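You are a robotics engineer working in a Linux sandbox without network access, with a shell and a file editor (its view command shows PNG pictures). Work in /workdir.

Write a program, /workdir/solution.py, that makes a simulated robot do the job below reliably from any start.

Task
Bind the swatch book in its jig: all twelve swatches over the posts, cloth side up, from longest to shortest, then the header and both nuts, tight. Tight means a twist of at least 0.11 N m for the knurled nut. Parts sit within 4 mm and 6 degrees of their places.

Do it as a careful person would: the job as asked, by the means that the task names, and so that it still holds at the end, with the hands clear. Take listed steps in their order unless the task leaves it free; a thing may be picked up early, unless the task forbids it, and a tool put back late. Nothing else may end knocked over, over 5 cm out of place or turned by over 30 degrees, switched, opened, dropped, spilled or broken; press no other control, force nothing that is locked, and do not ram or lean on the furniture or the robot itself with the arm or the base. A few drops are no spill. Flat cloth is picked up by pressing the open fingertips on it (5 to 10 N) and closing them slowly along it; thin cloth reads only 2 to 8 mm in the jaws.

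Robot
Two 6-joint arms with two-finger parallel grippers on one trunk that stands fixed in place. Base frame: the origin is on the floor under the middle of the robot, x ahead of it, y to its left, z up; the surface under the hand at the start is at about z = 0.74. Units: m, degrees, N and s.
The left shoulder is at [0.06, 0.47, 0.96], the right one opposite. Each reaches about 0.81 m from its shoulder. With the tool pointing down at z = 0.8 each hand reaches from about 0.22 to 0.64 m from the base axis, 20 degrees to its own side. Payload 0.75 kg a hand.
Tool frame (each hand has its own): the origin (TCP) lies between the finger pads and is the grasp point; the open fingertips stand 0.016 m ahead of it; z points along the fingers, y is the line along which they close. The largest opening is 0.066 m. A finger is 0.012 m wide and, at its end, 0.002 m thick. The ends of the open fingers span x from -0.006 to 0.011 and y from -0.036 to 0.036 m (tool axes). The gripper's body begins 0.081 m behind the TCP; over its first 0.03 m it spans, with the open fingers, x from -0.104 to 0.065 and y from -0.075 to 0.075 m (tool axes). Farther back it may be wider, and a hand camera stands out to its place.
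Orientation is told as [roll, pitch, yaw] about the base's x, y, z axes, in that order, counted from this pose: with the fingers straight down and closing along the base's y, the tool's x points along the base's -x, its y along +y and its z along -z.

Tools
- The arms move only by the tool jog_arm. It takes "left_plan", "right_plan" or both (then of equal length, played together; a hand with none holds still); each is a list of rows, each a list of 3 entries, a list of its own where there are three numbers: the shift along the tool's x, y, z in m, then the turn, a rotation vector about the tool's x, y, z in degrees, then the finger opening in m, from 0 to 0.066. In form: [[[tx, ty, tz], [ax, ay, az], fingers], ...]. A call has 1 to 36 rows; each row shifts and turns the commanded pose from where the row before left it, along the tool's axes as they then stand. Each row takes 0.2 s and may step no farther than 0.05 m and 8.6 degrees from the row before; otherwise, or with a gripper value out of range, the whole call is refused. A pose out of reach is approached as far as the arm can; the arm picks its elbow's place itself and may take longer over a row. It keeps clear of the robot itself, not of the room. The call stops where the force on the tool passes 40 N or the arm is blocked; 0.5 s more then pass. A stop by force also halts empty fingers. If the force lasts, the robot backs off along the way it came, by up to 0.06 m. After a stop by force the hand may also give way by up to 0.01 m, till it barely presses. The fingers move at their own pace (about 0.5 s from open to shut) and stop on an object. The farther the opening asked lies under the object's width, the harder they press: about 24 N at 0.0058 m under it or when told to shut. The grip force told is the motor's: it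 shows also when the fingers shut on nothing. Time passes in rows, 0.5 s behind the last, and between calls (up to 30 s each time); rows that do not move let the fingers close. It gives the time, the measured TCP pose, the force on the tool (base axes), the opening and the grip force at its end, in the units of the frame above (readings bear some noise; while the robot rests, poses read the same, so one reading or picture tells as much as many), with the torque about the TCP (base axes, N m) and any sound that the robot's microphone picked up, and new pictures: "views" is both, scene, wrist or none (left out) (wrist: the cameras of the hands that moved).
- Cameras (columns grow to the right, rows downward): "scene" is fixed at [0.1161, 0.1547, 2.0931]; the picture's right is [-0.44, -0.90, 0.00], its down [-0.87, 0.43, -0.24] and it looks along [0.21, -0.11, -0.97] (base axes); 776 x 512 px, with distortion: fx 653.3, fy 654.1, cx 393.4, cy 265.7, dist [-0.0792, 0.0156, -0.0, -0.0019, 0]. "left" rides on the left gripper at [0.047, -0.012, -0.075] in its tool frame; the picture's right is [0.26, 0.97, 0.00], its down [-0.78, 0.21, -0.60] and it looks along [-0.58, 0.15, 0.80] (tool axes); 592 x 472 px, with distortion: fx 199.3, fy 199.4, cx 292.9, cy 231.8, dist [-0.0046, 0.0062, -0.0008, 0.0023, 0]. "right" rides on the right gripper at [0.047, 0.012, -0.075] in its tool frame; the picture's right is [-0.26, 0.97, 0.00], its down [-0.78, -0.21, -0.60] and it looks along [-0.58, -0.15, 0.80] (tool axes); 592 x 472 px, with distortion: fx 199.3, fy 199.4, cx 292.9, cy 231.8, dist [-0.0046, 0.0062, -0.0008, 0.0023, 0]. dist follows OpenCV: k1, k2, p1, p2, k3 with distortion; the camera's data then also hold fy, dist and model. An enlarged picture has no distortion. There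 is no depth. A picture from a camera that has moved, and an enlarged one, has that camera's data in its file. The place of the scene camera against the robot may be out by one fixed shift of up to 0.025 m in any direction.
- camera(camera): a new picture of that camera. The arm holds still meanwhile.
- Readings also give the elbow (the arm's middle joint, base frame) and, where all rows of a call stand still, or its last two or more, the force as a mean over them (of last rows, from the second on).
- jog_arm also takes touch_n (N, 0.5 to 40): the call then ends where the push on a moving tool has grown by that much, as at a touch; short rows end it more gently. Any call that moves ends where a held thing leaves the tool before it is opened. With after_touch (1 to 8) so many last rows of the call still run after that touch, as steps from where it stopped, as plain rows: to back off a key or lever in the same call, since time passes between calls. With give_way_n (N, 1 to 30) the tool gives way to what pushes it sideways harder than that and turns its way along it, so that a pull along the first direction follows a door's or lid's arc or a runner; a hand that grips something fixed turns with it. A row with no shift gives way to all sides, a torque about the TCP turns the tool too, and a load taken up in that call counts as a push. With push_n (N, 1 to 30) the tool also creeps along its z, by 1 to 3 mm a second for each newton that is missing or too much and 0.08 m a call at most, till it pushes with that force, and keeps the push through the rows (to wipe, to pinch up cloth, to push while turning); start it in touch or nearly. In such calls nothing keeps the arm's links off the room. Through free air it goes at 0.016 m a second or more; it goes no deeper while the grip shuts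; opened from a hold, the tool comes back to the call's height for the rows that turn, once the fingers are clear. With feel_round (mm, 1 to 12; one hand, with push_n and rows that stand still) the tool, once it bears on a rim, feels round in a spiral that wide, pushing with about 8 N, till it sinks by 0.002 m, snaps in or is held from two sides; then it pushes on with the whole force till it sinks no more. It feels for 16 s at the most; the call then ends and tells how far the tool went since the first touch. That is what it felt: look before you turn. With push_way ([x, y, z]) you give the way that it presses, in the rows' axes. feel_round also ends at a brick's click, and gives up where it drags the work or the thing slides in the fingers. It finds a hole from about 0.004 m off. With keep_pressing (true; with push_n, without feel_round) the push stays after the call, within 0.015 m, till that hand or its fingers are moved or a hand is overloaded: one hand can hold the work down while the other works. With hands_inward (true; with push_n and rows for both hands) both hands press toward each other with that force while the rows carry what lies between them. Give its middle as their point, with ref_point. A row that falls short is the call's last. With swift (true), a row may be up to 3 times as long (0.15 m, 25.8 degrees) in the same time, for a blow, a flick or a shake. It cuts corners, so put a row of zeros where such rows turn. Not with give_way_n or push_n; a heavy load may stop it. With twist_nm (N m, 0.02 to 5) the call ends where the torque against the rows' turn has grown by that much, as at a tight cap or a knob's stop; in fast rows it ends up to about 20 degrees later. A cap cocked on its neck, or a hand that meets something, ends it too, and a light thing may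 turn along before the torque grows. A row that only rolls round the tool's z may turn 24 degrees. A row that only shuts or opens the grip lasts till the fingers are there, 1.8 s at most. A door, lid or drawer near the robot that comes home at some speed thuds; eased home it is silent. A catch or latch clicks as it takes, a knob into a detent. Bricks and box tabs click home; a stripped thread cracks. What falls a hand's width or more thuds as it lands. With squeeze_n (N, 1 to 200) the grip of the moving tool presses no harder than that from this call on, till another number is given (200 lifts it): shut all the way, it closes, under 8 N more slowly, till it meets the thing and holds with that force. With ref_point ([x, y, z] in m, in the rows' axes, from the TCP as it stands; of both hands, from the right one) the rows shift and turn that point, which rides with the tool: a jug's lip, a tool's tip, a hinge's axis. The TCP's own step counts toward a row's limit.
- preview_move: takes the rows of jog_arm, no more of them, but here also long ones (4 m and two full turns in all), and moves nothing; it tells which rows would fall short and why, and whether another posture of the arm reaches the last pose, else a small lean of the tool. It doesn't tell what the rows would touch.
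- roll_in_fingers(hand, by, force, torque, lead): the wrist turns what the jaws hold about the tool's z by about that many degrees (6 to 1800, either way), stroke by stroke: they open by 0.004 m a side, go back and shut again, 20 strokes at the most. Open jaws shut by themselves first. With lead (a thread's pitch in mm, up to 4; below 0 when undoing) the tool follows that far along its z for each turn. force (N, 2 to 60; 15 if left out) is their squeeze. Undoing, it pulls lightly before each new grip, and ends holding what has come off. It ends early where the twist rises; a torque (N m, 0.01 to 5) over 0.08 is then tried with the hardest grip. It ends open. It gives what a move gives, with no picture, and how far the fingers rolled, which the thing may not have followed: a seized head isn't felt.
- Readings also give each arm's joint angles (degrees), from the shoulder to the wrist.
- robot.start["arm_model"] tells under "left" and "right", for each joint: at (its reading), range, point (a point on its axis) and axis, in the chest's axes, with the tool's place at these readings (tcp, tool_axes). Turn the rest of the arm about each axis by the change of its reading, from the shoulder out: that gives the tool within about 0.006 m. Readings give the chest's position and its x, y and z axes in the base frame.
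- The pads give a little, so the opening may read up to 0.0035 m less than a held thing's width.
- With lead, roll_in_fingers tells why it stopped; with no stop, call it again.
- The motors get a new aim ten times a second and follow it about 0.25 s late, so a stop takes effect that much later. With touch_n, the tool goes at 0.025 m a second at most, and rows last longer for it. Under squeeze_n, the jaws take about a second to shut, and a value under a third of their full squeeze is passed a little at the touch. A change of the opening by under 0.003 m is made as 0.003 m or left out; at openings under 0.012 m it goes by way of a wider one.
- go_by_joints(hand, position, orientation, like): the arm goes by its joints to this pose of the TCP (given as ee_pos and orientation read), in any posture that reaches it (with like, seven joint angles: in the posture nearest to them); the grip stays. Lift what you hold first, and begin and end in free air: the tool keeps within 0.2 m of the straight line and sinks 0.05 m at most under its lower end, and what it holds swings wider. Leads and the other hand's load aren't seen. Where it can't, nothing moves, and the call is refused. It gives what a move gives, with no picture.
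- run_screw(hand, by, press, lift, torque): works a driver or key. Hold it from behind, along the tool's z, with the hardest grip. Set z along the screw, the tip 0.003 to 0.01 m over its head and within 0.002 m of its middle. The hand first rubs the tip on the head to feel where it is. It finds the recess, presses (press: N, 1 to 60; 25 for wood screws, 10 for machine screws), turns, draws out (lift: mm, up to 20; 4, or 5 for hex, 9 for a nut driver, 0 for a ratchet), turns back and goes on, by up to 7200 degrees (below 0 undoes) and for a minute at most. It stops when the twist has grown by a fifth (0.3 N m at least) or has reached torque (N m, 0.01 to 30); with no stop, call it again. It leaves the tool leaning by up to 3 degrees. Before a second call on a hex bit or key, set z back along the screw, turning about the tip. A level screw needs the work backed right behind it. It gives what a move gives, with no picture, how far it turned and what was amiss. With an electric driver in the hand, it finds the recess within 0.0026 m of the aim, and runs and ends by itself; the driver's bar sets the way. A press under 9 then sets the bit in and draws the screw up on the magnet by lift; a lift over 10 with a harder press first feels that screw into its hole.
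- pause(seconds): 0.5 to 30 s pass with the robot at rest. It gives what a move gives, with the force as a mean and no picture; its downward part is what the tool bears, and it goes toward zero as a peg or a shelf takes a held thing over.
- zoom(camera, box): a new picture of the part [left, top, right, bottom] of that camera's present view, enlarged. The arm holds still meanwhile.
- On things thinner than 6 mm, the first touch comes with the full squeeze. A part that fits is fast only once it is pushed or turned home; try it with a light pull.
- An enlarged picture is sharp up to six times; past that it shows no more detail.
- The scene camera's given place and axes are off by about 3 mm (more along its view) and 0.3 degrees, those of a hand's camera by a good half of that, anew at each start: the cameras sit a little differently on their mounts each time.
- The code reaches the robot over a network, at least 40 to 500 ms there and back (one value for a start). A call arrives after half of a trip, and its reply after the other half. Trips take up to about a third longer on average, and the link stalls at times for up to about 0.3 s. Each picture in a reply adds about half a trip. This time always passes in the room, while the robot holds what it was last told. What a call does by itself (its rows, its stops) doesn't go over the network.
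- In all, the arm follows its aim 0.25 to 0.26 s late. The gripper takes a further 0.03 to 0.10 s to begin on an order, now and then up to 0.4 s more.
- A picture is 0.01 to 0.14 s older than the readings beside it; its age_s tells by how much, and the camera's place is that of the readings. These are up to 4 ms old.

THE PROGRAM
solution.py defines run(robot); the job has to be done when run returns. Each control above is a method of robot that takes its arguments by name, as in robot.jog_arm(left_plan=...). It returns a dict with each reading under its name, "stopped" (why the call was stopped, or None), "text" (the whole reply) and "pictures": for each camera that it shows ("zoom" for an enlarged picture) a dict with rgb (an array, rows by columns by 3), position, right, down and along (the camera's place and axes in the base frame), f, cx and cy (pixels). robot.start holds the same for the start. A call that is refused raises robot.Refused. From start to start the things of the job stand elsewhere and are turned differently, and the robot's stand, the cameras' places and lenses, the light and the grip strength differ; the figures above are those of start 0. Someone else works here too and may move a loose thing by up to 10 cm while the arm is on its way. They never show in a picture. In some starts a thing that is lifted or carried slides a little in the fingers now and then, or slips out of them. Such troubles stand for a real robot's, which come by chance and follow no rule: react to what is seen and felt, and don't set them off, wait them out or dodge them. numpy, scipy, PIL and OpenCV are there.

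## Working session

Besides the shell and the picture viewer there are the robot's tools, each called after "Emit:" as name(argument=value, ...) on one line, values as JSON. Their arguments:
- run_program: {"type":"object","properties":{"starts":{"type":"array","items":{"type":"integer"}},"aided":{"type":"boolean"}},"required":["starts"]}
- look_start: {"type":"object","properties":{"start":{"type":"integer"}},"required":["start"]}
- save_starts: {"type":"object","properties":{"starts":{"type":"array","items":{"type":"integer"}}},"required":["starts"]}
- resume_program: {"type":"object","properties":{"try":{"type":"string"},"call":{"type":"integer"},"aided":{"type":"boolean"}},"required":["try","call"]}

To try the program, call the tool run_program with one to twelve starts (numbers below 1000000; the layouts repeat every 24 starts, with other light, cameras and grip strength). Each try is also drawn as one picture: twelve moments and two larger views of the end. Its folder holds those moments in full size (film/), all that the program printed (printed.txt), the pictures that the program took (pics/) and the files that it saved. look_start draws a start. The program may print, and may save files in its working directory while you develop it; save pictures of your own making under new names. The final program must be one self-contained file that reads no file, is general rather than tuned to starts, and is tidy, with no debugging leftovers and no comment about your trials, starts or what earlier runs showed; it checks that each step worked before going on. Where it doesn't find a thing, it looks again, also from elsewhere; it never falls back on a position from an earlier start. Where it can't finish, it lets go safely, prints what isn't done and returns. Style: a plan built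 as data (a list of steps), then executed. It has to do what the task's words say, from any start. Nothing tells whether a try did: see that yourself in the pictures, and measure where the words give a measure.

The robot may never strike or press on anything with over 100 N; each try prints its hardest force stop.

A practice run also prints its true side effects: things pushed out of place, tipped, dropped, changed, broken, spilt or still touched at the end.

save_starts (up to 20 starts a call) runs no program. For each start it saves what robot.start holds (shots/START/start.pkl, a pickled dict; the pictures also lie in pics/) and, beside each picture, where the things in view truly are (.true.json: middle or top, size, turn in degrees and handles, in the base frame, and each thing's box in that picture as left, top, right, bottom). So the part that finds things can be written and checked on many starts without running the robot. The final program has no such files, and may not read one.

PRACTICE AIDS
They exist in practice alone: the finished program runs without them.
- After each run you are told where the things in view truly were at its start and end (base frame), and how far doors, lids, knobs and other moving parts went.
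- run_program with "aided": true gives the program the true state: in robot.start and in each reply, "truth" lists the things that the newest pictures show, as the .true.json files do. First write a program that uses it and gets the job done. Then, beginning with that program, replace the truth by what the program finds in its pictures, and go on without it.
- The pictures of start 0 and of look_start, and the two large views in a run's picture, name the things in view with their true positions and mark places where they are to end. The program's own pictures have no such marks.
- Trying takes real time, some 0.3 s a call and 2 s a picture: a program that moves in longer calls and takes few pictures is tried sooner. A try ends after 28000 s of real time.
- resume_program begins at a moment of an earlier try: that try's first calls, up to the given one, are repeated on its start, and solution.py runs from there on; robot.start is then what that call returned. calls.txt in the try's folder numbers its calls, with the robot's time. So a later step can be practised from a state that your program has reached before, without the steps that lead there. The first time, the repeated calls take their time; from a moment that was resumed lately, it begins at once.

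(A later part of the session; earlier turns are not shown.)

```bash
cd /workdir && cat src/g_route.py
```

```text
# ---------------------------------------------------------------- which hand takes a part, and how

RELAY_COST = 2.5
CLEARANCES = [(0.008, 0.0), (0.005, 1.0), (0.003, 3.0), (0.0015, 6.0), (0.0, 10.0)]      # around the hand, and what each costs
NUT_OPENING = 0.029
NUT_GAPS = [(0.0062, 0.0062), (0.0062, 0.024), (0.0062, 0.043), (0.004, 0.004), (0.004, 0.02), (0.004, 0.045)]
FINGER_LENGTH, FLARE_LENGTH, TIP_THICK = 0.09, 0.06, 0.0025
FLARE_WIDE, FLARE_IN, FLARE_OUT = 0.36, 0.11, 0.42                          # how a finger grows from its tip
HAND_BODY = [((-0.022, -0.075, -0.117), (0.017, 0.075, -0.090)),            # rail
             ((-0.037, -0.040, -0.117), (0.028, 0.040, -0.100)),
             ((-0.110, -0.022, -0.153), (-0.037, 0.022, -0.105)),           # unused camera
             ((-0.032, -0.032, -0.210), (0.032, 0.032, -0.125))]            # wrist


@dataclass
class Leg:
    """One carry: the arm, its hand's pose in the part's frame, and where the part is set down if not on the posts."""
    part: Part
    arm: Arm
    hold: np.ndarray          # while the part is carried
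    cost: float
    grasp: np.ndarray = None  # as the fingers close: a nut may be taken from any side, and off their middle
    opening: float = OPEN
    sink: float = 0.0         # how much deeper than that the fingers take a nut, in case it slides
    stop: np.ndarray = None


def body_boxes(arm):
    y = arm.told_mount[1, 3]
    return np.array(HAND_BODY + [((0.03, y - 0.014, -0.115), (0.062, y + 0.014, -0.086))])


def box_points(low, high):
    grid = np.stack(np.meshgrid(*[np.linspace(a, b, int((b - a) / 0.014) + 2) for a, b in zip(low, high)]), -1).reshape(-1, 3)
    return grid[(grid[:, 0] == low[0]) | (grid[:, 0] == high[0]) | (grid[:, 2] == high[2])]


def finger_points(opening):
    depth = np.r_[0:0.02:0.003, 0.02:FINGER_LENGTH:0.01]
    flare = np.minimum(depth, FLARE_LENGTH)
    section = [(-1, 0, FLARE_IN), (1, 0, FLARE_IN)] + [(x, TIP_THICK, FLARE_OUT) for x in (-0.7, 0, 0.7)]
    return np.vstack([np.c_[x * (TIP_HALF + FLARE_WIDE * flare), side * (opening / 2 + y + slope * flare), -depth]
                      for side in (-1, 1) for x, y, slope in section])


def distance_from_hand(arm, points, jaws):
    """For points in the hand's frame; negative inside it. The fingers count at all openings between those in jaws."""
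    outside = [np.maximum(low - points, points - high) for low, high in body_boxes(arm)]
    if jaws:
        x, y, z = np.moveaxis(points, -1, 0)
        flare = np.clip(-z, 0, FLARE_LENGTH)
        sideways = np.maximum(min(jaws) / 2 + FLARE_IN * flare - abs(y), abs(y) - max(jaws) / 2 - TIP_THICK - FLARE_OUT * flare)
        outside.append(np.stack([abs(x) - TIP_HALF - FLARE_WIDE * flare, sideways, np.maximum(z, -FINGER_LENGTH - z)], -1))
    return np.min([np.linalg.norm(np.maximum(d, 0), axis=-1) + np.minimum(d.max(-1), 0) for d in outside], axis=0)


def widened(heights, radius):
    return cv2.dilate(heights, cv2.getStructuringElement(cv2.MORPH_ELLIPSE, (2 * round(radius / CELL) + 1,) * 2))


class Room:
    """The heights around a part, and how closely a hand has to pass them."""

    def __init__(self, arms, table, part, in_its_turn=False, without=None):
        self.table, self.heights = table, table.heights(part, in_its_turn, without)
        self.rest = None if part.T is None else table.resting(part)
        self.wider = [widened(self.heights, clearance) for clearance, _ in CLEARANCES]
        self.posts = apply(table.posts, [(0, y, -down) for y in (-HOLE_Y, HOLE_Y) for down in np.arange(POST_RADIUS, 0.07, 0.004)])
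        self.bodies = {arm: np.vstack([box_points(*box) for box in body_boxes(arm)]) for arm in arms}

    def crowding(self, arm, poses, jaws=()):
        """What the nearness of things costs at each pose, with the fingers at the openings in jaws or left out."""
        poses = poses.reshape(-1, 4, 4)
        spare = distance_from_hand(arm, (self.posts - poses[:, None, :3, 3]) @ poses[:, :3, :3], jaws).min(1, initial=1) - POST_RADIUS
        costs = np.where(spare > -0.002, 6 * np.maximum(1 - spare / 0.008, 0) ** 2, np.inf)
        T, body = poses[costs < np.inf], self.bodies[arm]
        points = np.vstack([body] + [finger_points(opening) for opening in jaws]) @ T[:, :3, :3].transpose(0, 2, 1) + T[:, None, :3, 3]
        at, cost = cells(points), np.full(len(T), np.inf)
        for (clearance, price), heights in zip(CLEARANCES[::-1], self.wider[::-1]):
            least = np.where(np.arange(points.shape[1]) < len(body), 0.001 + 0.6 * clearance, -0.002)
            cost[np.all(points[..., 2] > heights[at] + least, axis=1)] = price
        costs[costs < np.inf] += cost
        return costs


def strain(arm, T, rise=0.012):
    """What it costs to work with the hand at one or many poses and that much higher; infinite beyond its reach."""
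    span, (slope, bend) = arm.outstretch(T), arm.slopes(T)
    stretch = np.maximum(np.linalg.norm(span, axis=-1), np.linalg.norm(span + rise * UP, axis=-1))
    spare, ahead = slope - arm.lowest_slope, ahead_of_trunk(T) - arm.errors[6]
    excesses = (stretch - 0.55) / 0.04, (4 * DEG - spare) / (2 * DEG), 2 - bend / (12 * DEG), 2 - ahead / 0.01
    cost = sum(np.maximum(excess, 0) ** 2 for excess in excesses)
    return np.where((stretch > STRETCH - 0.002) | (spare < 0.7 * DEG) | (bend < 12 * DEG) | (ahead < -0.01), np.inf, cost)


def about_upright(angles):
    return np.array([level(0, 0, 0, angle) for angle in angles])


def crosswise(hold):
    return abs(hold[1, 1]) < 0.5


def width_in(part, hold):
    return part.length if part.kind == "nut" or crosswise(hold) else WIDTH


def jaws_for(part, hold):
    """How wide the fingers are as they come down beside a part, and as they hold it."""
    return NUT_OPENING if part.kind == "nut" else min(width_in(part, hold) + 0.014, OPEN), width_in(part, hold)


def holds_of(part, anywhere=False):
    """Ways to hold a part, with their costs: flat ones by their sides, the fingertips level with their underside."""
    if part.kind == "nut":
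        return [(shift(z=higher - 0.008 + 0.003 * lean) @ pointing(lean) @ shift(z=0.0015), (lean / (25 * DEG) - 1) ** 2 + 800 * higher)
                for higher in (0, 0.002) for lean in np.arange(6, 58, 3) * DEG]
    balance = part.middle()[0]
    places = HEAD - part.length + np.arange(0.008, part.length, 0.01) if anywhere else balance + np.array([0, 0.02, -0.02, -0.013])
    places = [(x, 0) for x in places if HEAD - part.length + 0.007 < x < -0.008]
    places += [(balance, yaw) for yaw in (-90 * DEG, 90 * DEG) if part.kind == "header"]
    return [(shift(x, 0, TIP_HALF * abs(np.sin(lean)) - part.thick) @ pointing(lean, yaw), (lean / (32 * DEG)) ** 2 + 20 * abs(x - balance) + abs(yaw))
            for x, yaw in places for lean in np.arange(-30, 51, 5) * DEG]


def toppled_holds(leans, yaws):
    """Ways to hold a nut that lies on its side: by its flanks, or by its ends."""
    return [(shift(z=-NUT_HEIGHT / 2) @ pitched(-90 * DEG) @ pointing(lean * DEG, yaw * DEG) @ shift(z=0.003), 0.0) for lean in leans for yaw in yaws]


def grasps_for(arm, part, hold):
    """Sets of grasps that become this hold as the fingers shut: their poses, the opening, and what each costs."""
    if part.toppled():
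        swings = np.arange(-24, 25, 6) * DEG
        around = np.array([inv(part.T) @ nut_at(part.T, True, swing) for swing in swings])
        yield around @ hold, NUT_OPENING, (swings / (10 * DEG)) ** 2
    elif part.kind == "nut":
        swings = np.arange(-90, 91, 3) * DEG
        around = about_upright(swings + arm.azimuth(part.T) - heading(part.T)) @ hold
        for near, far in NUT_GAPS:
            for aside in {(far - near) / 2, (near - far) / 2}:
                yield around @ shift(y=aside), part.length + near + far, (swings / (60 * DEG)) ** 2 + 70 * abs(aside) + 700 * (0.0062 - near)
    else:
        swings = np.array([0, -6, 6, -12, 12] if part.kind == "header" else [0]) * DEG
        yield shift(*hold[:3, 3]) @ about_upright(swings) @ shift(*-hold[:3, 3]) @ hold, jaws_for(part, hold)[0], abs(swings) / (4 * DEG)


def first_legs(arms, room, part, holds=None):
    """For each hand and hold, the best way to take the part from where it lies."""
    legs, blocked = [], widened(room.heights, NUT_RADIUS - 0.002) > room.rest[2, 3] - part.thick + 0.003
    for arm in arms:
        for hold, cost in holds or holds_of(part):
            best = Leg(part, arm, hold, np.inf)
            cost += 5 * max(1 - min(room.table.beneath(part, hold).values(), default=1) / 0.006, 0)
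            for grasps, opening, extra in grasps_for(arm, part, hold):
                poses = room.rest @ grasps
                costs = cost + extra + strain(arm, poses)
                if part.kind == "nut" and opening > NUT_OPENING + 0.002:
                    costs[blocked[cells(poses[:, :3, 3])]] = np.inf
                hopeful = costs < best.cost
                if hopeful.any():
                    costs[hopeful] += room.crowding(arm, poses[hopeful], (opening, width_in(part, hold)))
                k = np.argmin(costs)
                if costs[k] < best.cost and arm.posture(poses[k]) is not None:
                    best = Leg(part, arm, hold, costs[k], grasps[k], opening)
            legs.append(sunk(best, room) if part.kind == "nut" and not holds and best.cost < np.inf else best)
    return legs


def sunk(leg, room):
    """The leg with the deepest grasp that does not cost much more."""
    sinks = np.array([0.0035, 0.002, 0])
    poses = np.array([shift(z=-sink) for sink in sinks]) @ room.rest @ leg.grasp
    costs = strain(leg.arm, poses) + room.crowding(leg.arm, poses, (leg.opening, leg.part.length))
    k = np.argmax(costs < costs[-1] + 1.5)
    return replace(leg, sink=sinks[k]) if leg.arm.posture(poses[k]) is not None else leg


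def stroke_of(arm, seat, hold):
    """How far to either side of the line from its shoulder a hand can swing round a nut on its post."""
    swings = np.arange(0, 61, 2) * DEG
    poses = shift(*seat[:3, 3] + 0.008 * UP) @ about_upright(arm.azimuth(seat) + swings) @ hold
    possible = (strain(arm, poses, 0.02) < np.inf) & (arm.slopes(poses)[1] > 28 * DEG)
    return swings[np.cumprod(possible) > 0].max(initial=0)


def final_legs(arms, table, room, part):
    """For each hand and hold, what it costs to bring the part down over the posts."""
    seat, legs = table.seat(part), []
    for arm in arms:
        for hold, cost in holds_of(part):
            lean = tilt(hold @ pointing(0, heading(hold)).T)
            if part.kind == "nut":
                stroke = stroke_of(arm, seat, hold)
                cost += 4 * (1 - stroke / (60 * DEG)) if stroke > 25 * DEG and lean < 40 * DEG else np.inf
            else:
                low = shift(z=0.004) @ seat @ hold
                cost += strain(arm, low, POST_TOP + part.thick + 0.008 - seat[2, 3]) + 2 * room.crowding(arm, low)[0]
                cost = cost if cost < np.inf and lean < 42 * DEG and not crosswise(hold) and arm.posture(low) is not None else np.inf
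            legs.append(Leg(part, arm, hold, cost))
    return legs


def cheapest(legs):
    return min(legs, key=lambda leg: leg.cost)


def free_stops(table, room, part, margin):
    """Places where a part can be set down: on bare table, or on the ribs that another swatch has left."""
    outline = part.footprint()
    core = outline * 4 if part.kind == "nut" else part.middle() + 0.55 * (outline - part.middle())
    crowded = widened(room.heights, margin)
    middles = np.mgrid[0.2:0.72:0.008, -0.42:0.56:0.02, 0:1:1j].reshape(3, -1).T
    for yaw in np.arange(-180, 180, 30 if part.kind == "nut" else 15) * DEG:
        T = level(0, 0, TABLE + part.thick, yaw) @ shift(*-part.middle())
        free = middles[np.all(crowded[cells(middles[:, None] + apply(T, outline))] < TABLE + 0.001, axis=1)]
        for middle in free[np.all(table.top[cells(free[:, None] + apply(T, core))], axis=1)]:
            yield shift(*middle) @ T
    for middle in table.slots if part.kind == "swatch" else []:
        for yaw in np.array([0, -15, 15, 180, 165, 195]) * DEG:
            T = middle @ level(0, 0, 0, yaw) @ shift(*-part.middle())
            if np.all(crowded[cells(apply(T, outline))] < RIBS + 0.0015):
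                yield T


def best_relay(part, stops, firsts, seconds, rooms, limit=np.inf):
    """The first leg to the stop that suits one of the firsts and one of the seconds best, if that costs under limit."""
    stops = np.array(stops).reshape(-1, 4, 4)
    firsts, seconds = (sorted((leg for leg in legs if leg.cost < np.inf), key=lambda leg: leg.cost)[:45] for legs in (firsts, seconds))
    if not (firsts and seconds and len(stops)):
        return None
    round_one = part.kind == "nut" and tilt(stops[0]) < DEG
    facing = {arm: stops @ about_upright(arm.azimuth(stops) - heading(stops)) if round_one else stops for arm in {leg.arm for leg in seconds}}
    walk = 2 * np.linalg.norm(stops[:, :2, 3] - part.T[:2, 3], axis=1)
    put = np.array([leg.cost + walk + strain(leg.arm, stops @ leg.hold) for leg in firsts])
    take = np.array([leg.cost + strain(leg.arm, facing[leg.arm] @ leg.hold) for leg in seconds])

    def first_that_fits(legs, costs, room, place, limit):
        best = None
        for i in np.argsort(costs)[:8]:
            if costs[i] < limit:
                T = place(legs[i].arm) @ legs[i].hold
                cost = costs[i] + room.crowding(legs[i].arm, T, jaws_for(part, legs[i].hold))[0]
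                if cost < limit and legs[i].arm.posture(T) is not None:
                    best, limit = legs[i], cost
        return best, limit
    relay, bounds = None, put.min(0) + take.min(0)
    for k in np.argsort(bounds)[:400]:
        if bounds[k] >= limit - 0.1:
            break
        first, cost = first_that_fits(firsts, put[:, k], rooms[0], lambda arm: stops[k], limit - take[:, k].min())
        second, more = first_that_fits(seconds, take[:, k], rooms[1], lambda arm: facing[arm][k], limit - cost) if first else (None, 0)
        if second:
            relay, limit = replace(first, cost=cost + more, stop=stops[k]), cost + more
            relay.then = second  # debug
    return relay


def way_upright(arms, table, room, part):
    """A leg that stands a toppled nut up by a quarter turn of the hand, or else lays it where that can be done."""
    stops = list(free_stops(table, room, part, 0.02))
    steep, any_way = toppled_holds((50, 52, 54), [0]) + toppled_holds((-36, -38, -40), [180]), toppled_holds(range(-10, 51, 10), (0, 90, 180, 270))
    return (best_relay(part, stops, first_legs(arms, room, part, steep), final_legs(arms, table, room, part), (room, room))
            or best_relay(part, [nut_at(T, True) for T in stops], first_legs(arms, room, part, any_way),
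                          [Leg(part, arm, hold, cost) for arm in arms for hold, cost in steep], (room, room)))


def route(arms, table, part, without=None):
    """The first leg of the best way to the posts, straight there or by a stop; None if there is no way."""
    room = Room(arms, table, part, without=without)
    if part.toppled():
        return way_upright(arms, table, room, part)
    firsts, finals = first_legs(arms, room, part), final_legs(arms, table, room, part)
    direct = cheapest(replace(first, cost=first.cost + final.cost) for first, final in zip(firsts, finals))
    limit = direct.cost - RELAY_COST
    if table.on_others(part):
        firsts, limit = first_legs(arms, room, part, holds_of(part, anywhere=True)), np.inf
    if cheapest(firsts).cost + cheapest(finals).cost < limit:
        stops = list(free_stops(table, room, part, 0.02 if part.kind == "nut" else 0.006))
        direct = best_relay(part, stops, firsts, finals, (room, room), limit) or direct
    return direct if direct.cost < np.inf else None


def way_aside(arms, table, part, away_from=None):
    """A leg that takes a part to an open place beside the line of the jig; None if there is none."""
    rooms = Room(arms, table, part), Room(arms, table, part, in_its_turn=True)
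    if part.toppled():
        return way_upright(arms, table, rooms[0], part)
    stops = [T for T in free_stops(table, rooms[0], part, 0.02) if abs(T[1, 3] - table.posts[1, 3]) > 0.17 and T[0, 3] > 0.35
             and (away_from is None or np.linalg.norm(T[:2, 3] - away_from.T[:2, 3]) > 0.15)]
    firsts = first_legs(arms, rooms[0], part)
    return (best_relay(part, stops, firsts, final_legs(arms, table, rooms[1], part), rooms)
            or best_relay(part, stops, firsts, [Leg(part, arm, hold, cost) for arm in arms for hold, cost in holds_of(part)], rooms))


def gets_shut_in(arms, table, part):
    """Whether the growing stack would make a part much harder to take than it is now."""
    if np.linalg.norm(part.T[:2, 3] - table.posts[:2, 3]) > 0.2 or part.toppled():
        return part.toppled()
    now, later = (cheapest(first_legs(arms, Room(arms, table, part, turn), part)).cost for turn in (False, True))
    return later > now + 1.5


def next_leg(arms, table, part):
    """The next carry that gets a part nearer to the posts; it may be one that clears another part out of its way."""
    leg = route(arms, table, part)
    others = [other for other in table.parts if other is not part and other.T is not None and not other.placed]
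    others.sort(key=lambda other: np.linalg.norm(other.T[:2, 3] - part.T[:2, 3]) - 0.2 * (other.kind != "swatch"))
    for other in others[:6]:
        if leg is None and route(arms, table, part, without=other):
            leg = way_aside(arms, table, other, away_from=part)
    leg = leg or way_aside(arms, table, part, away_from=part)
    if leg is None:
        raise Trouble("no hand can bring %s to the posts" % part.name)
    return leg
```

```bash
cd /workdir && cat src/h_carry.py
```

```text
# ---------------------------------------------------------------- taking a part and setting it down

HOVER = 0.028                 # above a grasp, from where the part is looked at
SQUEEZE = 0.008               # how far under a part's width the fingers are told to go
RISES = (0, 0.007, -0.007, 0.015, -0.015)          # by which a part may lie higher than it was thought to


def head_corners(part, grow):
    return np.maximum(part.corners(grow), (-0.05, -1, -1))


def ways_to_lie(part, eye):
    """Poses that a flat part may truly have, each with its doubt, the likeliest first."""
    middle = shift(*part.middle())
    changes = [(0, (0, 0), 1)] + [(rise, (0, 0), 5) for rise in RISES]
    changes += [(rise, lean, 5) for lean in ((0, 11), (0, -11), (14, 0), (-14, 0)) for rise in (0, 0.008, -0.008)]
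    for rise, lean, slope in changes:
        T = part.T @ nudge(middle, np.r_[0, 0, 0, lean, 0] * DEG) @ inv(middle)
        yield seen_at_height(T, eye, T[2, 3] + rise), [0.006, 0.006, 0.003, slope * DEG, slope * DEG, 4 * DEG]


def ways_to_stand(nut, eye):
    """The same for a nut, which may also have toppled."""
    T = nut_at(nut.T, False)
    standing = [(seen_at_height(T, eye, T[2, 3] + rise), [0.006, 0.006, 0.003, DEG, DEG, 1e-4]) for rise in RISES]
    lying = [(nut_at(T, True, (yaw + end) * DEG), [0.002, 0.006, 0.006, 15 * DEG, 2 * DEG, 1e-4])
             for yaw in (0, 30, -30, 60, -60, 90) for end in (0, 180)]
    return lying + standing if nut.toppled() else standing + lying


def refit(arm, table, part):
    """Measures a lying part with the hand's camera; tells whether it is about where it was."""
    view, nut = arm.look(head_corners(part, 0.012), part.T), part.kind == "nut"
    if nut:
        table.cover_book(view)
    found = best_pose(view, part, (ways_to_stand if nut else ways_to_lie)(part, view.T[:3, 3]), 0.012)
    note("  refit", part.name, found is not None and dshow(gap(part.T, found)))
    if found is not None:
        part.T = found if tilt(found) > (45 if nut else 2.5) * DEG else levelled(found)
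        if part.toppled():
            part.T = right_way_round(view, found)
    return found is not None


def sight_part(arm, table, part, hover):
    """Measures a lying part from this pose of the hand or, where it is hidden, from higher up and to either side."""
    for aside in (0, 0.025, -0.025):
        travel(arm, arm.pulled_in(raised(shift(*aside * hover[:3, 1]) @ hover, TRAVEL) if aside else hover))
        if refit(arm, table, part):
            return aside == 0
    part.missed_at, part.T = part.T, None
    raise Trouble("%s is not where it was" % part.name)


def holds_on(arm):
    return arm.held is not None and abs(arm.width - width_in(arm.held, arm.load)) < 0.004


def inspect(arm, view=None):
    """Measures anew how the held part sits in the fingers, where it may have slid down or swung."""
    part = arm.held
    if not holds_on(arm):
        raise Trouble("%s is not in the fingers" % part.name)
    view = view or arm.look(head_corners(part, 0.012), arm.pose @ arm.load)
    closing = abs(arm.load[1, :3])
    doubt = np.r_[0.004 - 0.002 * closing, (3 + 3 * closing[:2]) * DEG, 1e-4 if part.kind == "nut" else 2 * DEG]
    changes = [(0, 0), (0.006, 0)] + [(slide, pitch * DEG) for pitch in (8, -8, 16, -16, 26, -26) for slide in (0, 0.006)]
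    found = best_pose(view, part, [(shift(z=-slide) @ view.hand @ pitched(pitch) @ arm.load, doubt) for slide, pitch in changes], 0.01)
    if found is None:
        raise Trouble("%s is not to be seen in the fingers" % part.name)
    note("  inspect", dshow(gap(view.hand @ arm.load, found)), "at", show(found), "depth", mm(-inv(inv(view.hand) @ found)[2, 3]))
    arm.load = inv(view.hand) @ found
    return found


def on_ribs(part):
    return part.kind == "swatch" and abs(part.T[2, 3] - part.thick - RIBS) < 0.003 and tilt(part.T) < 2.5 * DEG


def approach(table, leg):
    """Brings the open fingers down over a part, looking at it on the way; tells whether it lies as the leg assumes."""
    arm, part, nut, assumed = leg.arm, leg.part, leg.part.kind == "nut", leg.part.T

    def goal(rise):
        return shift(z=rise) @ part.T @ leg.grasp

    def as_assumed(slack):
        return assumed[:3, 2] @ part.T[:3, 2] > np.cos(slack * 7 * DEG) and abs(assumed[2, 3] - part.T[2, 3]) < slack * 0.007
    arm.opening = leg.opening
    from_there = sight_part(arm, table, part, goal(HOVER + 0.015 * nut))
    if not as_assumed(1):
        return False
    if not from_there:
        travel(arm, arm.pulled_in(goal(HOVER)))
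    arm.move(within_reach(arm, goal(0.014 if nut else 0.009)), step=0.008)
    if not refit(arm, table, part) and not sight_part(arm, table, part, goal(0.02)) and as_assumed(2):
        travel(arm, arm.pulled_in(goal(0.014)))
    return as_assumed(2)


def grasp(table, leg, deeper=0.0):
    """Shuts the fingers on a part: well down where there is room, but short of any part below it, which it gives."""
    arm, part, goal = leg.arm, leg.part, leg.part.T @ leg.grasp
    below = {other: spare for other, spare in table.beneath(part, leg.hold).items() if spare < 0.008}
    balanced = on_ribs(part) and abs(leg.hold[0, 3] - part.middle()[0]) < 0.008
    sink = leg.sink if part.kind == "nut" else 0.005 if balanced else 0.0025
    low = shift(z=-deeper - min([sink] + [spare - 0.003 for spare in below.values()])) @ goal
    arm.move(within_reach(arm, shift(z=0.004 * bool(below)) @ low), step=0.008, free=False)
    for _ in range(6 if below else 0):
        note("   descend", mm(arm.miss(low)))
        if arm.miss(low)[2] > 0.0005:
            arm.play([shift(z=-0.6 * arm.miss(low)[2]) @ arm.command])
    note("  down", mm(goal[2, 3] - low[2, 3]), mm(arm.miss(low)), {other.name: mm(g) for other, g in below.items()})
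    arm.grip(width_in(part, leg.hold) - SQUEEZE)
    note("  grip", mm(arm.width), arm.reply[arm.name + "_finger_force"], mm(arm.miss(low)))
    arm.held, arm.taken_at, arm.taken_from, part.T = part, arm.pose, part.T, None
    arm.load = inv(nudge(leg.hold, gap(goal, arm.pose) * (1, 0, 1, 0, 1, 0)))
    return list(below)


def came_along(arm, other):
    """Whether another part has been lifted with the held one."""
    poses = other.T, arm.pose @ inv(arm.taken_at) @ other.T
    view = arm.look(np.vstack([apply(T, head_corners(other, 0.008)) for T in poses]))
    view.cover(arm.held.corners(0.001), view.hand @ arm.load)
    fit = max((locate(view, other, T, [0.004, 0.004, 0.003, 3 * DEG, 3 * DEG, 3 * DEG], 0.005) for T in poses), key=merit)
    note("  along?", other.name, "%.2f" % merit(fit), mm(fit.T[2, 3] - other.T[2, 3]), "of", mm(poses[1][2, 3] - other.T[2, 3]))
    return merit(fit) > 0.6 and fit.T[2, 3] > (poses[0][2, 3] + poses[1][2, 3]) / 2


def take(table, leg):
    """Lifts a part, and tells whether it did. It is put back if another one comes along, or if it slides in the fingers."""
    arm, part, deeper = leg.arm, leg.part, 0.0
    for tries in range(6):
        if not approach(table, leg):
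            return False
        slot = [levelled(part.T) @ shift(*part.middle())] if on_ribs(part) and not table.on_others(part) else []
        below = grasp(table, leg, deeper)
        if below:
            arm.move(arm.pulled_in(shift(z=0.014) @ arm.pose), step=0.005)
            if not holds_on(arm) or any(came_along(arm, other) for other in below):
                deeper += -0.001 if holds_on(arm) else 0.0012
                arm.move(shift(z=0.001) @ arm.taken_at, step=0.005, free=False)
                part.T = arm.taken_from
                let_go(arm)
                continue
        posts_in_sight = np.linalg.norm(apply(arm.taken_at, arm.mount[:3, 3] / 2)[:2] - table.posts[:2, 3]) < 0.08
        arm.move(arm.pulled_in(raised(shift(z=0.03) @ arm.taken_at, (POST_TOP + 0.015) * posts_in_sight)), step=0.01)
        inspect(arm)
        if below or tries > 1 or inv(arm.load)[2, 3] < leg.hold[2, 3] + 0.0025:
            table.slots += slot
            return True
        set_down(arm, table, arm.taken_from)
    raise Trouble("%s cannot be taken off what it lies on" % part.name)


def let_go(arm, rise=HOVER):
    """Opens the fingers and draws them up from what they held."""
    opening = min(arm.width + 0.014, OPEN)
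    arm.held = None
    arm.grip(opening)
    arm.move(arm.pulled_in(shift(z=rise) @ arm.pose), step=0.01)


def lay_down(arm, hand):
    """Lowers the hand to a pose at which its load bears on what is under it, but short of the table, and lets go."""
    hand = raised(hand, TABLE + 0.003 + TIP_HALF * abs(hand[2, 0]))
    above = within_reach(arm, arm.pulled_in(shift(z=0.006) @ hand))
    arm.move(above, step=0.008, free=False)
    arm.settle(above, across=0.003, height=0.003, tries=2)
    arm.move(within_reach(arm, arm.pulled_in(shift(z=-0.001) @ hand)), step=0.008, free=False)
    let_go(arm)


def set_down(arm, table, stop):
    """Lays the held part at this pose."""
    part = arm.held
    travel(arm, arm.pulled_in(shift(z=0.02) @ stop @ inv(arm.load)))
    inspect(arm)
    part.T = stop
    lay_down(arm, stop @ inv(arm.load))
    sight_part(arm, table, part, arm.pose)


def empty_hand(arm, table):
    """Puts back what the hand still holds, and draws the open fingers up."""
    if holds_on(arm):
        with suppress(Trouble):
            set_down(arm, table, arm.taken_from)
    if holds_on(arm):
        with suppress(Trouble):
            travel(arm, arm.pulled_in(shift(z=0.025) @ arm.taken_at))
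            lay_down(arm, arm.taken_at)
    try:
        let_go(arm)
    except Trouble:
        arm.in_step = False


# ---------------------------------------------------------------- over the posts

def both_posts(grow):
    return np.vstack([post_corners(y, grow) for y in (-HOLE_Y, HOLE_Y)])


def sight_posts(arm, table, posts):
    """Brings the held part up behind the posts and measures both in one picture."""
    part = arm.held
    rise = max(table.seat(part)[2, 3] + 0.009 - POST_TOP, -0.010)

    def behind(back, aside):
        eye = apply(inv(arm.load), arm.mount[:3, 3])
        return posts @ shift(-HEAD - back - max((rise + 0.018) * (HEAD - eye[0]) / eye[2], 0.015), aside, rise) @ inv(arm.load)
    travel(arm, arm.pulled_in(behind(0.012, 0)))
    for back, aside, reach in [(0, 0, 0.004), (0.006, 0, 0.004), (0.012, 0.008, 0.007), (0.012, -0.008, 0.007)]:
        arm.move(arm.pulled_in(behind(back, aside)), step=0.008)
        tips, head = np.maximum(both_posts(2 * reach), (-1, -1, -0.025)), head_corners(part, 0.003)
        view = arm.look(np.vstack([apply(posts, tips), apply(arm.pose @ arm.load, head)]))
        view.cover(part.corners(0.0005), inspect(arm, view))
        found = fit_posts(view, posts, reach)
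        note("  posts", None if found is None else mm(found[:3, 3] - table.posts[:3, 3]))
        if found is not None:
            return found
    raise Trouble("the posts are not to be seen")


def holding(arm, T):
    """The hand's pose for a pose of the held part; at the end of its reach, the part's tail may hang a little."""
    for pitch in np.arange(7) * DEG:
        hand = T @ pitched(pitch) @ inv(arm.load)
        if np.linalg.norm(arm.outstretch(hand)) < STRETCH + 0.004:
            return hand
    raise Trouble("%s sits too far askew in the fingers" % arm.held.name)


def lower(arm, posts, depth):
    """Takes the held part's underside this far below the tips, stirring where it catches; tells if it got there."""
    part, holes = arm.held, arm.load[:3, 3]
    goal = holding(arm, shift(z=part.thick - depth) @ posts)
    for stir in (0, 0.0013, 0.002, 0.0028):
        arm.creep(goal, holes, free=False, stir=stir)
        note("   lowered", mm(arm.miss(goal, holes)))
        seen = inspect(arm)
        reached = posts[2, 3] - apply(seen, [(0, y, -part.thick) for y in (-HOLE_Y, HOLE_Y)])[:, 2].max()
        note("  DEPTH", part.name, arm.name, mm(stir), mm(depth), mm(reached), mm(seen[:2, 3] - posts[:2, 3]))
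        if reached > depth - 0.004:
            return True
    return False


def bring_down(arm, table, posts):
    """Lowers the held part by stages to just above the stack; tells whether it got past the end of the thread."""
    part, past_thread = arm.held, THREAD_LENGTH + 0.007
    above_stack = max(-inv(arm.load)[2, 3] - part.thick + 0.003, 0.005)
    last = max(POST_TOP - table.seat(part)[2, 3] + part.thick - above_stack, past_thread)
    stages = np.r_[0.008, np.linspace(past_thread, last, int(np.ceil((last - past_thread) / 0.014)) + 1)]
    now = posts[2, 3] - (arm.pose @ arm.load)[2, 3] + part.thick
    for depth in stages:
        if (depth > now or depth == last) and not lower(arm, posts, depth):
            return depth > past_thread + 0.005
    return True


def look_at_stack(arm, table, part, posts):
    """Looks for a flat part on the posts: at home on the stack, or caught above it. Tells whether it is there."""
    seat = shift(z=table.seat(part)[2, 3] - POST_TOP) @ posts
    highest = min(posts[2, 3] + part.thick, arm.pose[2, 3] - 0.01) - seat[2, 3]
    view = arm.look(np.vstack([head_corners(part, 0.012) + rise * UP for rise in (0, highest)]), seat)
    starts = [seat] + [shift(z=rise) @ seat @ pitched(pitch * DEG) for rise in np.arange(0.006, highest + 0.007, 0.007) for pitch in (3, 12)]
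    for start in starts:
        fit = locate(view, part, start, [0.003, 0.003, 0.003, 2 * DEG, (1 if start is seat else 5) * DEG, 2 * DEG], 0.005)
        off = gap(seat, fit.T)
        note("  stack", part.name, dshow(off), fit.seen.round(2), fit.support.round(2))
        if merit(fit) > LEAST_MERIT[part.kind] and np.hypot(*off[:2]) < 0.005 and off[2] > -0.7 * part.thick:
            part.T, part.placed = fit.T, bool(off[2] < 0.003 and tilt(fit.T) < 3 * DEG)
            return True
    return False


def leave_on_stack(arm, table, posts):
    part = arm.held
    let_go(arm, 0.02)
    if not look_at_stack(arm, table, part, posts):
        raise Trouble("%s is not to be seen on the stack" % part.name)


def thread(arm, table):
    """Brings the held flat part down over the posts and leaves it on the stack."""
    part, posts = arm.held, table.posts

    def above(clearance):
        return holding(arm, shift(z=part.thick + clearance) @ posts)
    for _ in range(4):
        posts = sight_posts(arm, table, posts)
        arm.move(arm.pulled_in(raised(arm.pose, above(0.014)[2, 3])), arm.pulled_in(above(0.014)), above(0.008), step=0.008)
        inspect(arm)
        arm.settle(above(0.004), arm.load[:3, 3], across=0.0013, height=0.003, tries=2)
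        if np.hypot(*arm.miss(above(0.004), arm.load[:3, 3])[:2]) < 0.003 and bring_down(arm, table, posts):
            return leave_on_stack(arm, table, posts)
        arm.move(arm.pulled_in(above(0.014)), step=0.006, free=False)
    raise Trouble("%s did not go over the posts" % part.name)


def ease_home(table, leg):
    """Takes hold again of a flat part that has caught on the posts, and brings it down."""
    if approach(table, leg):
        posts = level(*leg.part.T[:2, 3], POST_TOP, heading(table.posts))
        grasp(table, leg)
        bring_down(leg.arm, table, posts)
        leave_on_stack(leg.arm, table, posts)
```

```bash
cd /workdir && cat src/i_nuts.py src/j_job.py
```

```text
# ---------------------------------------------------------------- the nuts

LEAD_IN = 0.003               # how far a centred nut drops over its post before the thread takes
RUN_DOWN = 0.006              # and how far it runs on the thread
SEATED = 0.0014               # the widest gap that a picture shows under a seated nut
NIP = 28 * DEG                # in longer strokes a nut that no longer turns would roll out of the fingers
SNUG, TIGHT, HARD = 0.06, 0.11, 0.22          # twists, which the arm counts beyond the friction of its joints


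def sight_header(arm, table, nut, T):
    """One picture of the header and of a nut at about this pose; gives the view and the header's pose in it, if it shows."""
    header = table.header
    view = arm.look(np.vstack([apply(header.T, header.corners(0.002)[::2]), apply(T, nut.corners(0.005))]))
    bare = view.covered.copy()
    view.cover(nut.corners(0.001), T)
    for other in table.nuts:
        if other.placed and other is not nut:
            view.cover(other.corners(0.002), other.T)
    found = best_pose(view, header, [(header.T, [0.004, 0.004, 0.003, 0.5 * DEG, 0.5 * DEG, 3 * DEG])], 0.008)
    view.covered = bare
    return view, found


def gap_under(arm, table, nut):
    """Looks for a nut on its post and gives the gap between it and the header; None if it is not there."""
    expected = nut.T if nut.placed else shift(z=RUN_DOWN) @ table.seat(nut)
    view, header = sight_header(arm, table, nut, expected)
    found = best_pose(view, nut, [(shift(z=rise) @ expected, [0.003, 0.003, 0.002, DEG, DEG, 1e-4]) for rise in (0, -0.005, 0.004)], 0.006)
    if found is None:
        return None
    x, y, z = apply(inv(table.header.T if header is None else header) @ found, FOOT) - (0, nut.post, 0)
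    note("  NUT", mm((x, y, z)), "to go", mm(nut.to_go), "NO HEADER" if header is None else "", TRUE_NUT(arm))
    if np.hypot(x, y) > (0.008 if header is None else 0.004):
        return None
    nut.T = level(*found[:3, 3])
    if header is None:
        return nut.to_go
    nut.to_go = np.clip(nut.to_go, z - 0.0013 if z > SEATED else -np.inf, max(z, 0) + 0.0003)
    return z


def swing_round(arm, place, hold, end, pace=7.5 * DEG, **options):
    """Swings the hand about the upright through a place, as far as this azimuth."""
    start = heading(arm.pose @ inv(hold))
    count = int(abs(end - start) / pace) + 1
    arm.move(*[level(*place, azimuth) @ hold for azimuth in np.linspace(start, end, count + 1)[1:]], **options)


def turn_nut(arm, nut, hold, half, twist, pace=7.5 * DEG):
    """Turns the gripped nut clockwise and opens the fingers; tells whether its twist ended the stroke."""
    start, end, stiff = heading(arm.pose @ inv(hold)), arm.azimuth(nut.T) - half, False
    try:
        swing_round(arm, nut.T[:3, 3] - PITCH * half / np.pi * UP, hold, end, pace, free=False, twist_nm=twist)
    except Stopped as stop:
        stiff = "torque" in str(stop)
        if not stiff:
            raise
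    advance = PITCH * (start - heading(arm.pose @ inv(hold))) / (2 * np.pi)
    note("  TURN", "%.0f of %.0f" % (advance / PITCH * 360, (start - end) / DEG), "%.3f" % twist, "STIFF" if stiff else "free", mm(arm.pose[:3, 3] - apply(nut.T @ hold, (0, 0, 0))), mm(arm.width))
    nut.T, nut.to_go = shift(z=-advance) @ nut.T, nut.to_go - advance
    arm.grip(NUT_OPENING)
    return stiff


def sight_tip(arm, table, over):
    """Holds the nut as low over its post as still lets the camera see the tip, and measures both in one picture."""
    nut = arm.held
    for higher in (0, 0.004, 0.008, 0.014):
        eye = apply(inv(arm.load), arm.mount[:3, 3])
        clear = 0.003 + higher + 0.012 * (eye[2] + NUT_HEIGHT) / -eye[0]
        travel(arm, arm.pulled_in(over(clear + 0.004)))
        arm.move(arm.pulled_in(over(clear), 0), step=0.004)
        view, header = sight_header(arm, table, nut, arm.pose @ arm.load)
        view.cover(nut.corners(), inspect(arm, view))
        tip = None if header is None else fit_tip(view, header, nut.post)
        if tip is not None:
            return tip
    raise Trouble("the post for %s is not to be seen" % nut.name)


def start_nut(arm, table):
    """Sets the held nut on its post and turns it into the thread."""
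    nut, seat = arm.held, table.seat(arm.held)
    half = np.clip(stroke_of(arm, seat, inv(arm.load)), 15 * DEG, 45 * DEG)
    tip = apply(table.header.T, (0, nut.post, TIP_ABOVE_HEADER))

    def over(rise):
        return level(*tip - FOOT + rise * UP, arm.azimuth(seat) + half) @ inv(arm.load)
    for _ in range(4):
        tip = sight_tip(arm, table, over)
        arm.settle(over(0.002), apply(arm.load, FOOT), across=0.001, height=0.003, tries=3)
        for stir in (0, 0.0013, 0.002, 0.003):
            arm.creep(over(-LEAD_IN - 0.003), apply(arm.load, FOOT), free=False, stir=stir)
            sunk = tip - apply(inspect(arm), FOOT)
            note("  SUNK", mm(stir), mm(sunk))
            if sunk[2] > 0.7 * LEAD_IN:
                break
        if sunk[2] > 0.7 * LEAD_IN and np.hypot(*sunk[:2]) < 0.004:
            nut.T, nut.placed, nut.to_go, arm.held = level(*tip - FOOT - LEAD_IN * UP), True, RUN_DOWN, None
            turn_nut(arm, nut, inv(arm.load), half, TIGHT)
            return
    raise Trouble("%s did not go onto its post" % nut.name)


def surround(arm, table, nut, hold, half):
    """Brings the open fingers round a nut on its post, at the start of a stroke; gives the gap under the nut."""
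    def goal():
        return level(*nut.T[:3, 3], arm.azimuth(nut.T) + half) @ hold
    measured = None
    if arm.in_step and np.linalg.norm(arm.miss(goal())) < 0.01:
        swing_round(arm, nut.T[:3, 3], hold, arm.azimuth(nut.T) + half)
        measured = gap_under(arm, table, nut)
    for rise in (0.02, 0.03, 0.012):
        if measured is None:
            arm.opening = NUT_OPENING
            travel(arm, arm.pulled_in(shift(z=rise) @ goal()))
            measured = gap_under(arm, table, nut)
            if measured is not None:
                arm.move(goal(), step=0.008)
                measured = gap_under(arm, table, nut) or measured
    if measured is None:
        nut.placed, nut.T = False, None
        raise Trouble("%s is not on its post" % nut.name)
    arm.settle(goal(), across=0.0015, tries=3)
    return measured


def run_down(arm, table, nut, hold):
    """Turns a nut till it bears on the header: in long strokes at first, in short ones near the end."""
    longest, twist, stiff = stroke_of(arm, table.seat(nut), hold), SNUG, False
    for _ in range(70):
        half = np.clip(np.pi * (nut.to_go - 0.0003) / PITCH, 20 * DEG, longest)
        if surround(arm, table, nut, hold, half) < SEATED and (stiff or nut.to_go < -0.0015):
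            return
        twist = min(twist + 0.015 * stiff, TIGHT)
        arm.grip(0)
        stiff = turn_nut(arm, nut, hold, half, twist)
    raise Trouble("%s does not run down" % nut.name)


def tighten(arm, table, nut, hold):
    """Nips a seated nut up as hard as the fingers can turn it, and feels in between that it resists."""
    def nip(twist):
        surround(arm, table, nut, hold, NIP / 2)
        arm.grip(0)
        return turn_nut(arm, nut, hold, NIP / 2, twist, 3.5 * DEG)
    nip(HARD)
    nip(HARD)
    if not any(nip(twist) for twist in [TIGHT, 0.09, 0.075] + [SNUG] * 9):
        raise Trouble("%s does not feel tight" % nut.name)
    nip(HARD)
    if surround(arm, table, nut, hold, 0) > SEATED + 0.0005:
        raise Trouble("%s does not bear on the header" % nut.name)


# ---------------------------------------------------------------- the job

class Job:
    """The robot's two arms and its table; each method is a step, which raises Trouble if it did not work."""

    def __init__(self, robot):
        self.arms = [Arm(robot, name) for name in ("left", "right")]
        self.table = Table(robot)
        self.working = None       # the arm that is not parked
        self.upset = False        # whether the last step went wrong
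        self.stack_seen = True    # whether the stack has been looked at since then

    def use(self, arm):
        """Parks the other arm, so that this one has the table to itself."""
        if self.working not in (None, arm):
            travel(self.working, park_pose(self.working))
        self.working = arm
        return arm

    def clear_the_view(self):
        for arm in self.arms:
            arm.swing_to(arm.posture(park_pose(arm)))

    def survey(self):
        self.use(None)
        self.table.survey()

    def calibrate(self, arm):
        calibrate(self.use(arm), self.table)

    def leg_at_posts(self, part):
        leg = cheapest(final_legs(self.arms, self.table, Room(self.arms, self.table, part), part))
        self.use(leg.arm)
        return replace(leg, grasp=leg.hold)

    def look_at_posts(self, part):
        """Looks whether a part is on the posts already; tells whether it is."""
        table, leg = self.table, self.leg_at_posts(part)
        arm, seat = leg.arm, table.seat(part)
        if part.kind == "nut":
            seat = level(*seat[:3, 3], arm.azimuth(seat))
        arm.opening = OPEN
        travel(arm, arm.pulled_in(raised(seat @ leg.hold, POST_TOP + 0.025)))
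        if part.kind != "nut":
            return look_at_stack(arm, table, part, table.posts)
        part.to_go = RUN_DOWN
        part.placed = gap_under(arm, table, part) is not None
        return part.placed

    def find(self, part):
        """Looks for a part from above, on the posts, and with each hand, till its place is known."""
        if part.T is None:
            self.survey()
        if part.T is not None and part.missed_at is not None and lies_at(part, part.T, part.missed_at):
            part.T = part.missed_at = None
        if all(other.placed for other in self.table.under(part)) and (part.T is None or self.table.over_posts(part)):
            self.look_at_posts(part)
        for arm in self.arms:
            if part.T is None:
                look_around(self.use(arm), self.table, part)
        if part.T is None:
            raise Trouble("%s is not to be found" % part.name)

    def carry(self, leg):
        note("== LEG", leg.part.name, leg.arm.name, "cost %.1f" % leg.cost, "lean %.0f" % (np.arccos(-leg.hold[2, 2]) / DEG), show(leg.part.T), "STOP " + show(leg.stop) if leg.stop is not None else "")
        self.use(leg.arm)
        if not take(self.table, leg):
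            return
        if leg.stop is not None:
            set_down(leg.arm, self.table, leg.stop)
        elif leg.part.kind == "nut":
            start_nut(leg.arm, self.table)
        else:
            thread(leg.arm, self.table)

    def free_small_parts(self):
        """Takes nuts and header aside if the stack would later be in the way of the hand that fetches them."""
        arms, table = self.arms, self.table
        for _ in range(6):
            legs = (way_aside(arms, table, part) for part in table.nuts + [table.header] if part.T is not None and gets_shut_in(arms, table, part))
            leg = next(filter(None, legs), None)
            if leg is None:
                return
            self.carry(leg)

    def check_stack(self, top):
        top.placed = False
        self.stack_seen = self.look_at_posts(top)
        if not self.stack_seen:
            top.T = None

    def put_on(self, part):
        """Brings a part onto the posts, after any that belongs under it and has come off."""
        for _ in range(12):
            due = next((other for other in self.table.under(part) + [part] if not other.placed), None)
            if due is None:
                return
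            self.find(due)
            if due.placed:
                continue
            if self.table.caught(due):
                ease_home(self.table, self.leg_at_posts(due))
            elif not self.stack_seen and due.kind != "nut" and self.table.under(due) and not self.table.on_others(due):
                self.check_stack(self.table.under(due)[-1])
            else:
                self.carry(next_leg(self.arms, self.table, due))
        raise Trouble("%s does not get home" % part.name)

    def screw_down(self, nut):
        self.put_on(nut)
        leg = self.leg_at_posts(nut)
        run_down(leg.arm, self.table, nut, leg.hold)

    def tighten(self, nut):
        if not nut.placed or nut.to_go > 0.0005:
            self.screw_down(nut)
        leg = self.leg_at_posts(nut)
        tighten(leg.arm, self.table, nut, leg.hold)

    def check_book(self):
        self.use(None)
        wrong = self.table.out_of_order()
        if wrong:
            raise Trouble("not to be seen in the stack: " + ", ".join(part.name for part in wrong))

    def withdraw(self):
        """Empties the working hand and parks it."""
        if self.working is not None:
            empty_hand(self.working, self.table)
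        self.use(None)

    def start_afresh(self):
        self.withdraw()
        self.table.survey()
        self.upset = self.stack_seen = False


@dataclass
class Step:
    what: str
    action: callable
    args: tuple = ()
    vital: bool = True        # whether the later steps depend on it


def make_plan(job):
    table = job.table
    plan = [Step("take the arms out of the camera's view", job.clear_the_view), Step("find the parts", job.survey)]
    plan += [Step("locate the %s hand" % arm.name, job.calibrate, (arm,)) for arm in job.arms]
    plan += [Step("look the table over", job.survey), Step("clear the ground round the jig", job.free_small_parts, vital=False)]
    plan += [Step("put %s over the posts" % part.name, job.put_on, (part,)) for part in table.swatches + [table.header]]
    for nut in table.nuts:
        plan += [Step("screw %s down" % nut.name, job.screw_down, (nut,), vital=False),
                 Step("tighten %s" % nut.name, job.tighten, (nut,), vital=False)]
    plan += [Step("retighten %s" % nut.name, job.tighten, (nut,), vital=False) for nut in table.nuts]
    return plan + [Step("check the book", job.check_book)]


def attempt(job, step, tries=5):
    """Does a step; after a mishap, starts afresh from what the table then shows. Tells whether it worked."""
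    for _ in range(tries):
        try:
            if job.upset:
                job.start_afresh()
            note("==== STEP", step.what, _)
            step.action(*step.args)
            return True
        except Exception as trouble:
            job.upset = True
            print("Trouble with the step '%s': %s" % (step.what, trouble))
            note("!!!!", traceback.format_exc(limit=-3) if not isinstance(trouble, Trouble) else repr(trouble))
    return False


def run(robot):
    job = Job(robot)
    plan, undone = make_plan(job), []
    for index, step in enumerate(plan):
        if not attempt(job, step):
            undone += plan[index:] if step.vital else [step]
            if step.vital:
                break
    attempt(job, Step("take the hands clear", job.withdraw), 3)
    print("Not done: " + "; ".join(step.what for step in undone) if undone else "The book is bound.")
```

```bash
cd /workdir && ls dev && cat dev/t_drop.py | head -80 && ls runs/036_start117 && tail -30 runs/036_start117/notes.txt | cut -c1-220 && sed -n 600,612p runs/036_start117/calls.txt | cut -c1-200
```

```text
ba.py
build.sh
calfit.py
dbg.py
ed.py
fits.py
jdata.py
jl.py
judge.py
kin.py
lag.py
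lib0.py
mont.py
nutdet.py
nutopt.py
nutsearch.py
ov.py
overheads.py
pic.py
refits.py
replay.py
resurvey.py
s0.bin
s3.bin
show.py
sol.py
synth.py
synth_lying.py
t_all.py
t_cal.py
t_drop.py
t_nut.py
t_nut2.py
t_nut3.py
t_nutdrop.py
t_pick.py
t_probe.py
t_shape.py
t_survey.py
tables.py
vis.py

import random
class Dropper(Spy):
    left = None; arm = None
    def jog_arm(s, **k):
        call = Spy.__getattr__(s, 'jog_arm'); arm = s.arm
        if s.left is None or arm.held is None or arm.name + '_plan' not in k: s.left = None if arm is None or arm.held is None else s.left; return call(**k)
        rows = k[arm.name + '_plan']
        if s.left >= len(rows): s.left -= len(rows); return call(**k)
        rows = [list(r) for r in rows[:s.left + 2]]
        for r in rows[s.left:]: r[2] = min(arm.width + 0.009, OPEN)
        s.left = None
        r = dict(call(**{arm.name + '_plan': rows})); r['stopped'] = 'forced drop'
        note('DROP', arm.held.name, mm(r[arm.name + '_ee_pos'])); STATE['drops'] = STATE.get('drops', 0) + 1
        return r
_take, _attempt = take, attempt
DROPPED = []; RNG2 = random.Random(5)
def take(table, leg):
    robot = leg.arm.robot; robot.left = None
    if not _take(table, leg): return False
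    if leg.part.kind != 'nut' and DROPPED.count(leg.part) < 1 and RNG.random() < 0.45:
        DROPPED.append(leg.part); robot.arm, robot.left = leg.arm, RNG.randrange(0, 32) + RNG2.choice([0, 0, 0, 12])
    return True
_afresh = Job.start_afresh
def afresh(job):
    _afresh(job)
    tr = job.table.robot.truth or []
    if DROPPED:
        part = DROPPED[-1]
        for t in tr:
            if abs(max(t['size'][:2]) - max(part.length, WIDTH)) < 0.002: note('LIES', t['name'], t['centre'], t['yaw'], t['tilt'], t['foot_top_z'], '| SEEN', None if part.T is None else (mm(apply(part.T, part.middle())), round(heading(part.T) / DEG), round(tilt(part.T) / DEG)))
Job.start_afresh = afresh
def run(robot):
    global RNG
    RNG = random.Random(int(robot.start['pictures']['scene']['rgb'].sum()))
    robot = Dropper(robot)
    try:
        job = Job(robot)
        for step in [s for s in make_plan(job) if 'nut' not in s.what]:
            if step.what.startswith('put'): freeze(job.arms, job.table)
            ok = attempt(job, step); dump()
            if not ok and step.vital: print('FAILED', step.what); break
        job.upset = False; attempt(job, Step('clear', job.withdraw)); robot.camera(camera='scene')
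    finally: dump(); print('calls', STATE['n'], 'time', STATE['t'], 'drops', STATE.get('drops'))
calls.txt
film
film.png
fits.pkl
log.pkl
notes.txt
pics
printed.txt
solution.py
state_582.bin
state_608.bin
state_694.bin
state_792.bin
state_945.bin
state_97.bin
1117 t1788   NUT [ 0.7 -0.4 -0.1] to go -0.5  ([0.528, 0.049, 0.832], 1.0, 0)
1117 t1788    settle 0 [-0.3 -1.7 -0.5] 0.0
1118 t1789    settle 1 [-1.7 -0.6 -1.5] 0.1
1119 t1790    settle 2 [-0.4  0.3 -0.6] 0.0
1119 t1790 ==== STEP check the book 0
1127 t1795   tail swatch 1 0.79
1127 t1795   tail swatch 1 0.74
1127 t1795   tail swatch 2 0.76
1127 t1795   tail swatch 2 0.81
1127 t1795   tail swatch 3 0.48
1127 t1795   tail swatch 3 0.48
1127 t1795   tail swatch 4 0.62
1127 t1795   tail swatch 4 0.66
1127 t1795   tail swatch 5 0.45
1127 t1795   tail swatch 5 0.51
1127 t1795   tail swatch 6 0.84
1127 t1795   tail swatch 6 0.86
1127 t1795   tail swatch 7 0.66
1127 t1795   tail swatch 7 0.70
1127 t1795   tail swatch 8 0.34
1127 t1795   tail swatch 8 0.36
1127 t1795   tail swatch 9 0.50
1127 t1795   tail swatch 9 0.56
1127 t1795   tail swatch 10 0.83
1127 t1795   tail swatch 10 0.84
1127 t1795   tail swatch 11 0.26
1127 t1795   tail swatch 11 0.27
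1127 t1795   tail swatch 12 0.62
1127 t1795   tail swatch 12 0.56
1127 t1795 ==== STEP take the hands clear 0
600 927.6 s jog_arm
601 927.8 s zoom
602 933.9 s jog_arm
603 934.1 s zoom
604 940.2 s jog_arm
605 940.4 s zoom
606 941.8 s jog_arm
607 943.1 s jog_arm
608 943.2 s zoom
609 949.3 s jog_arm
610 949.5 s zoom
611 952.0 s jog_arm
612 952.2 s zoom
```

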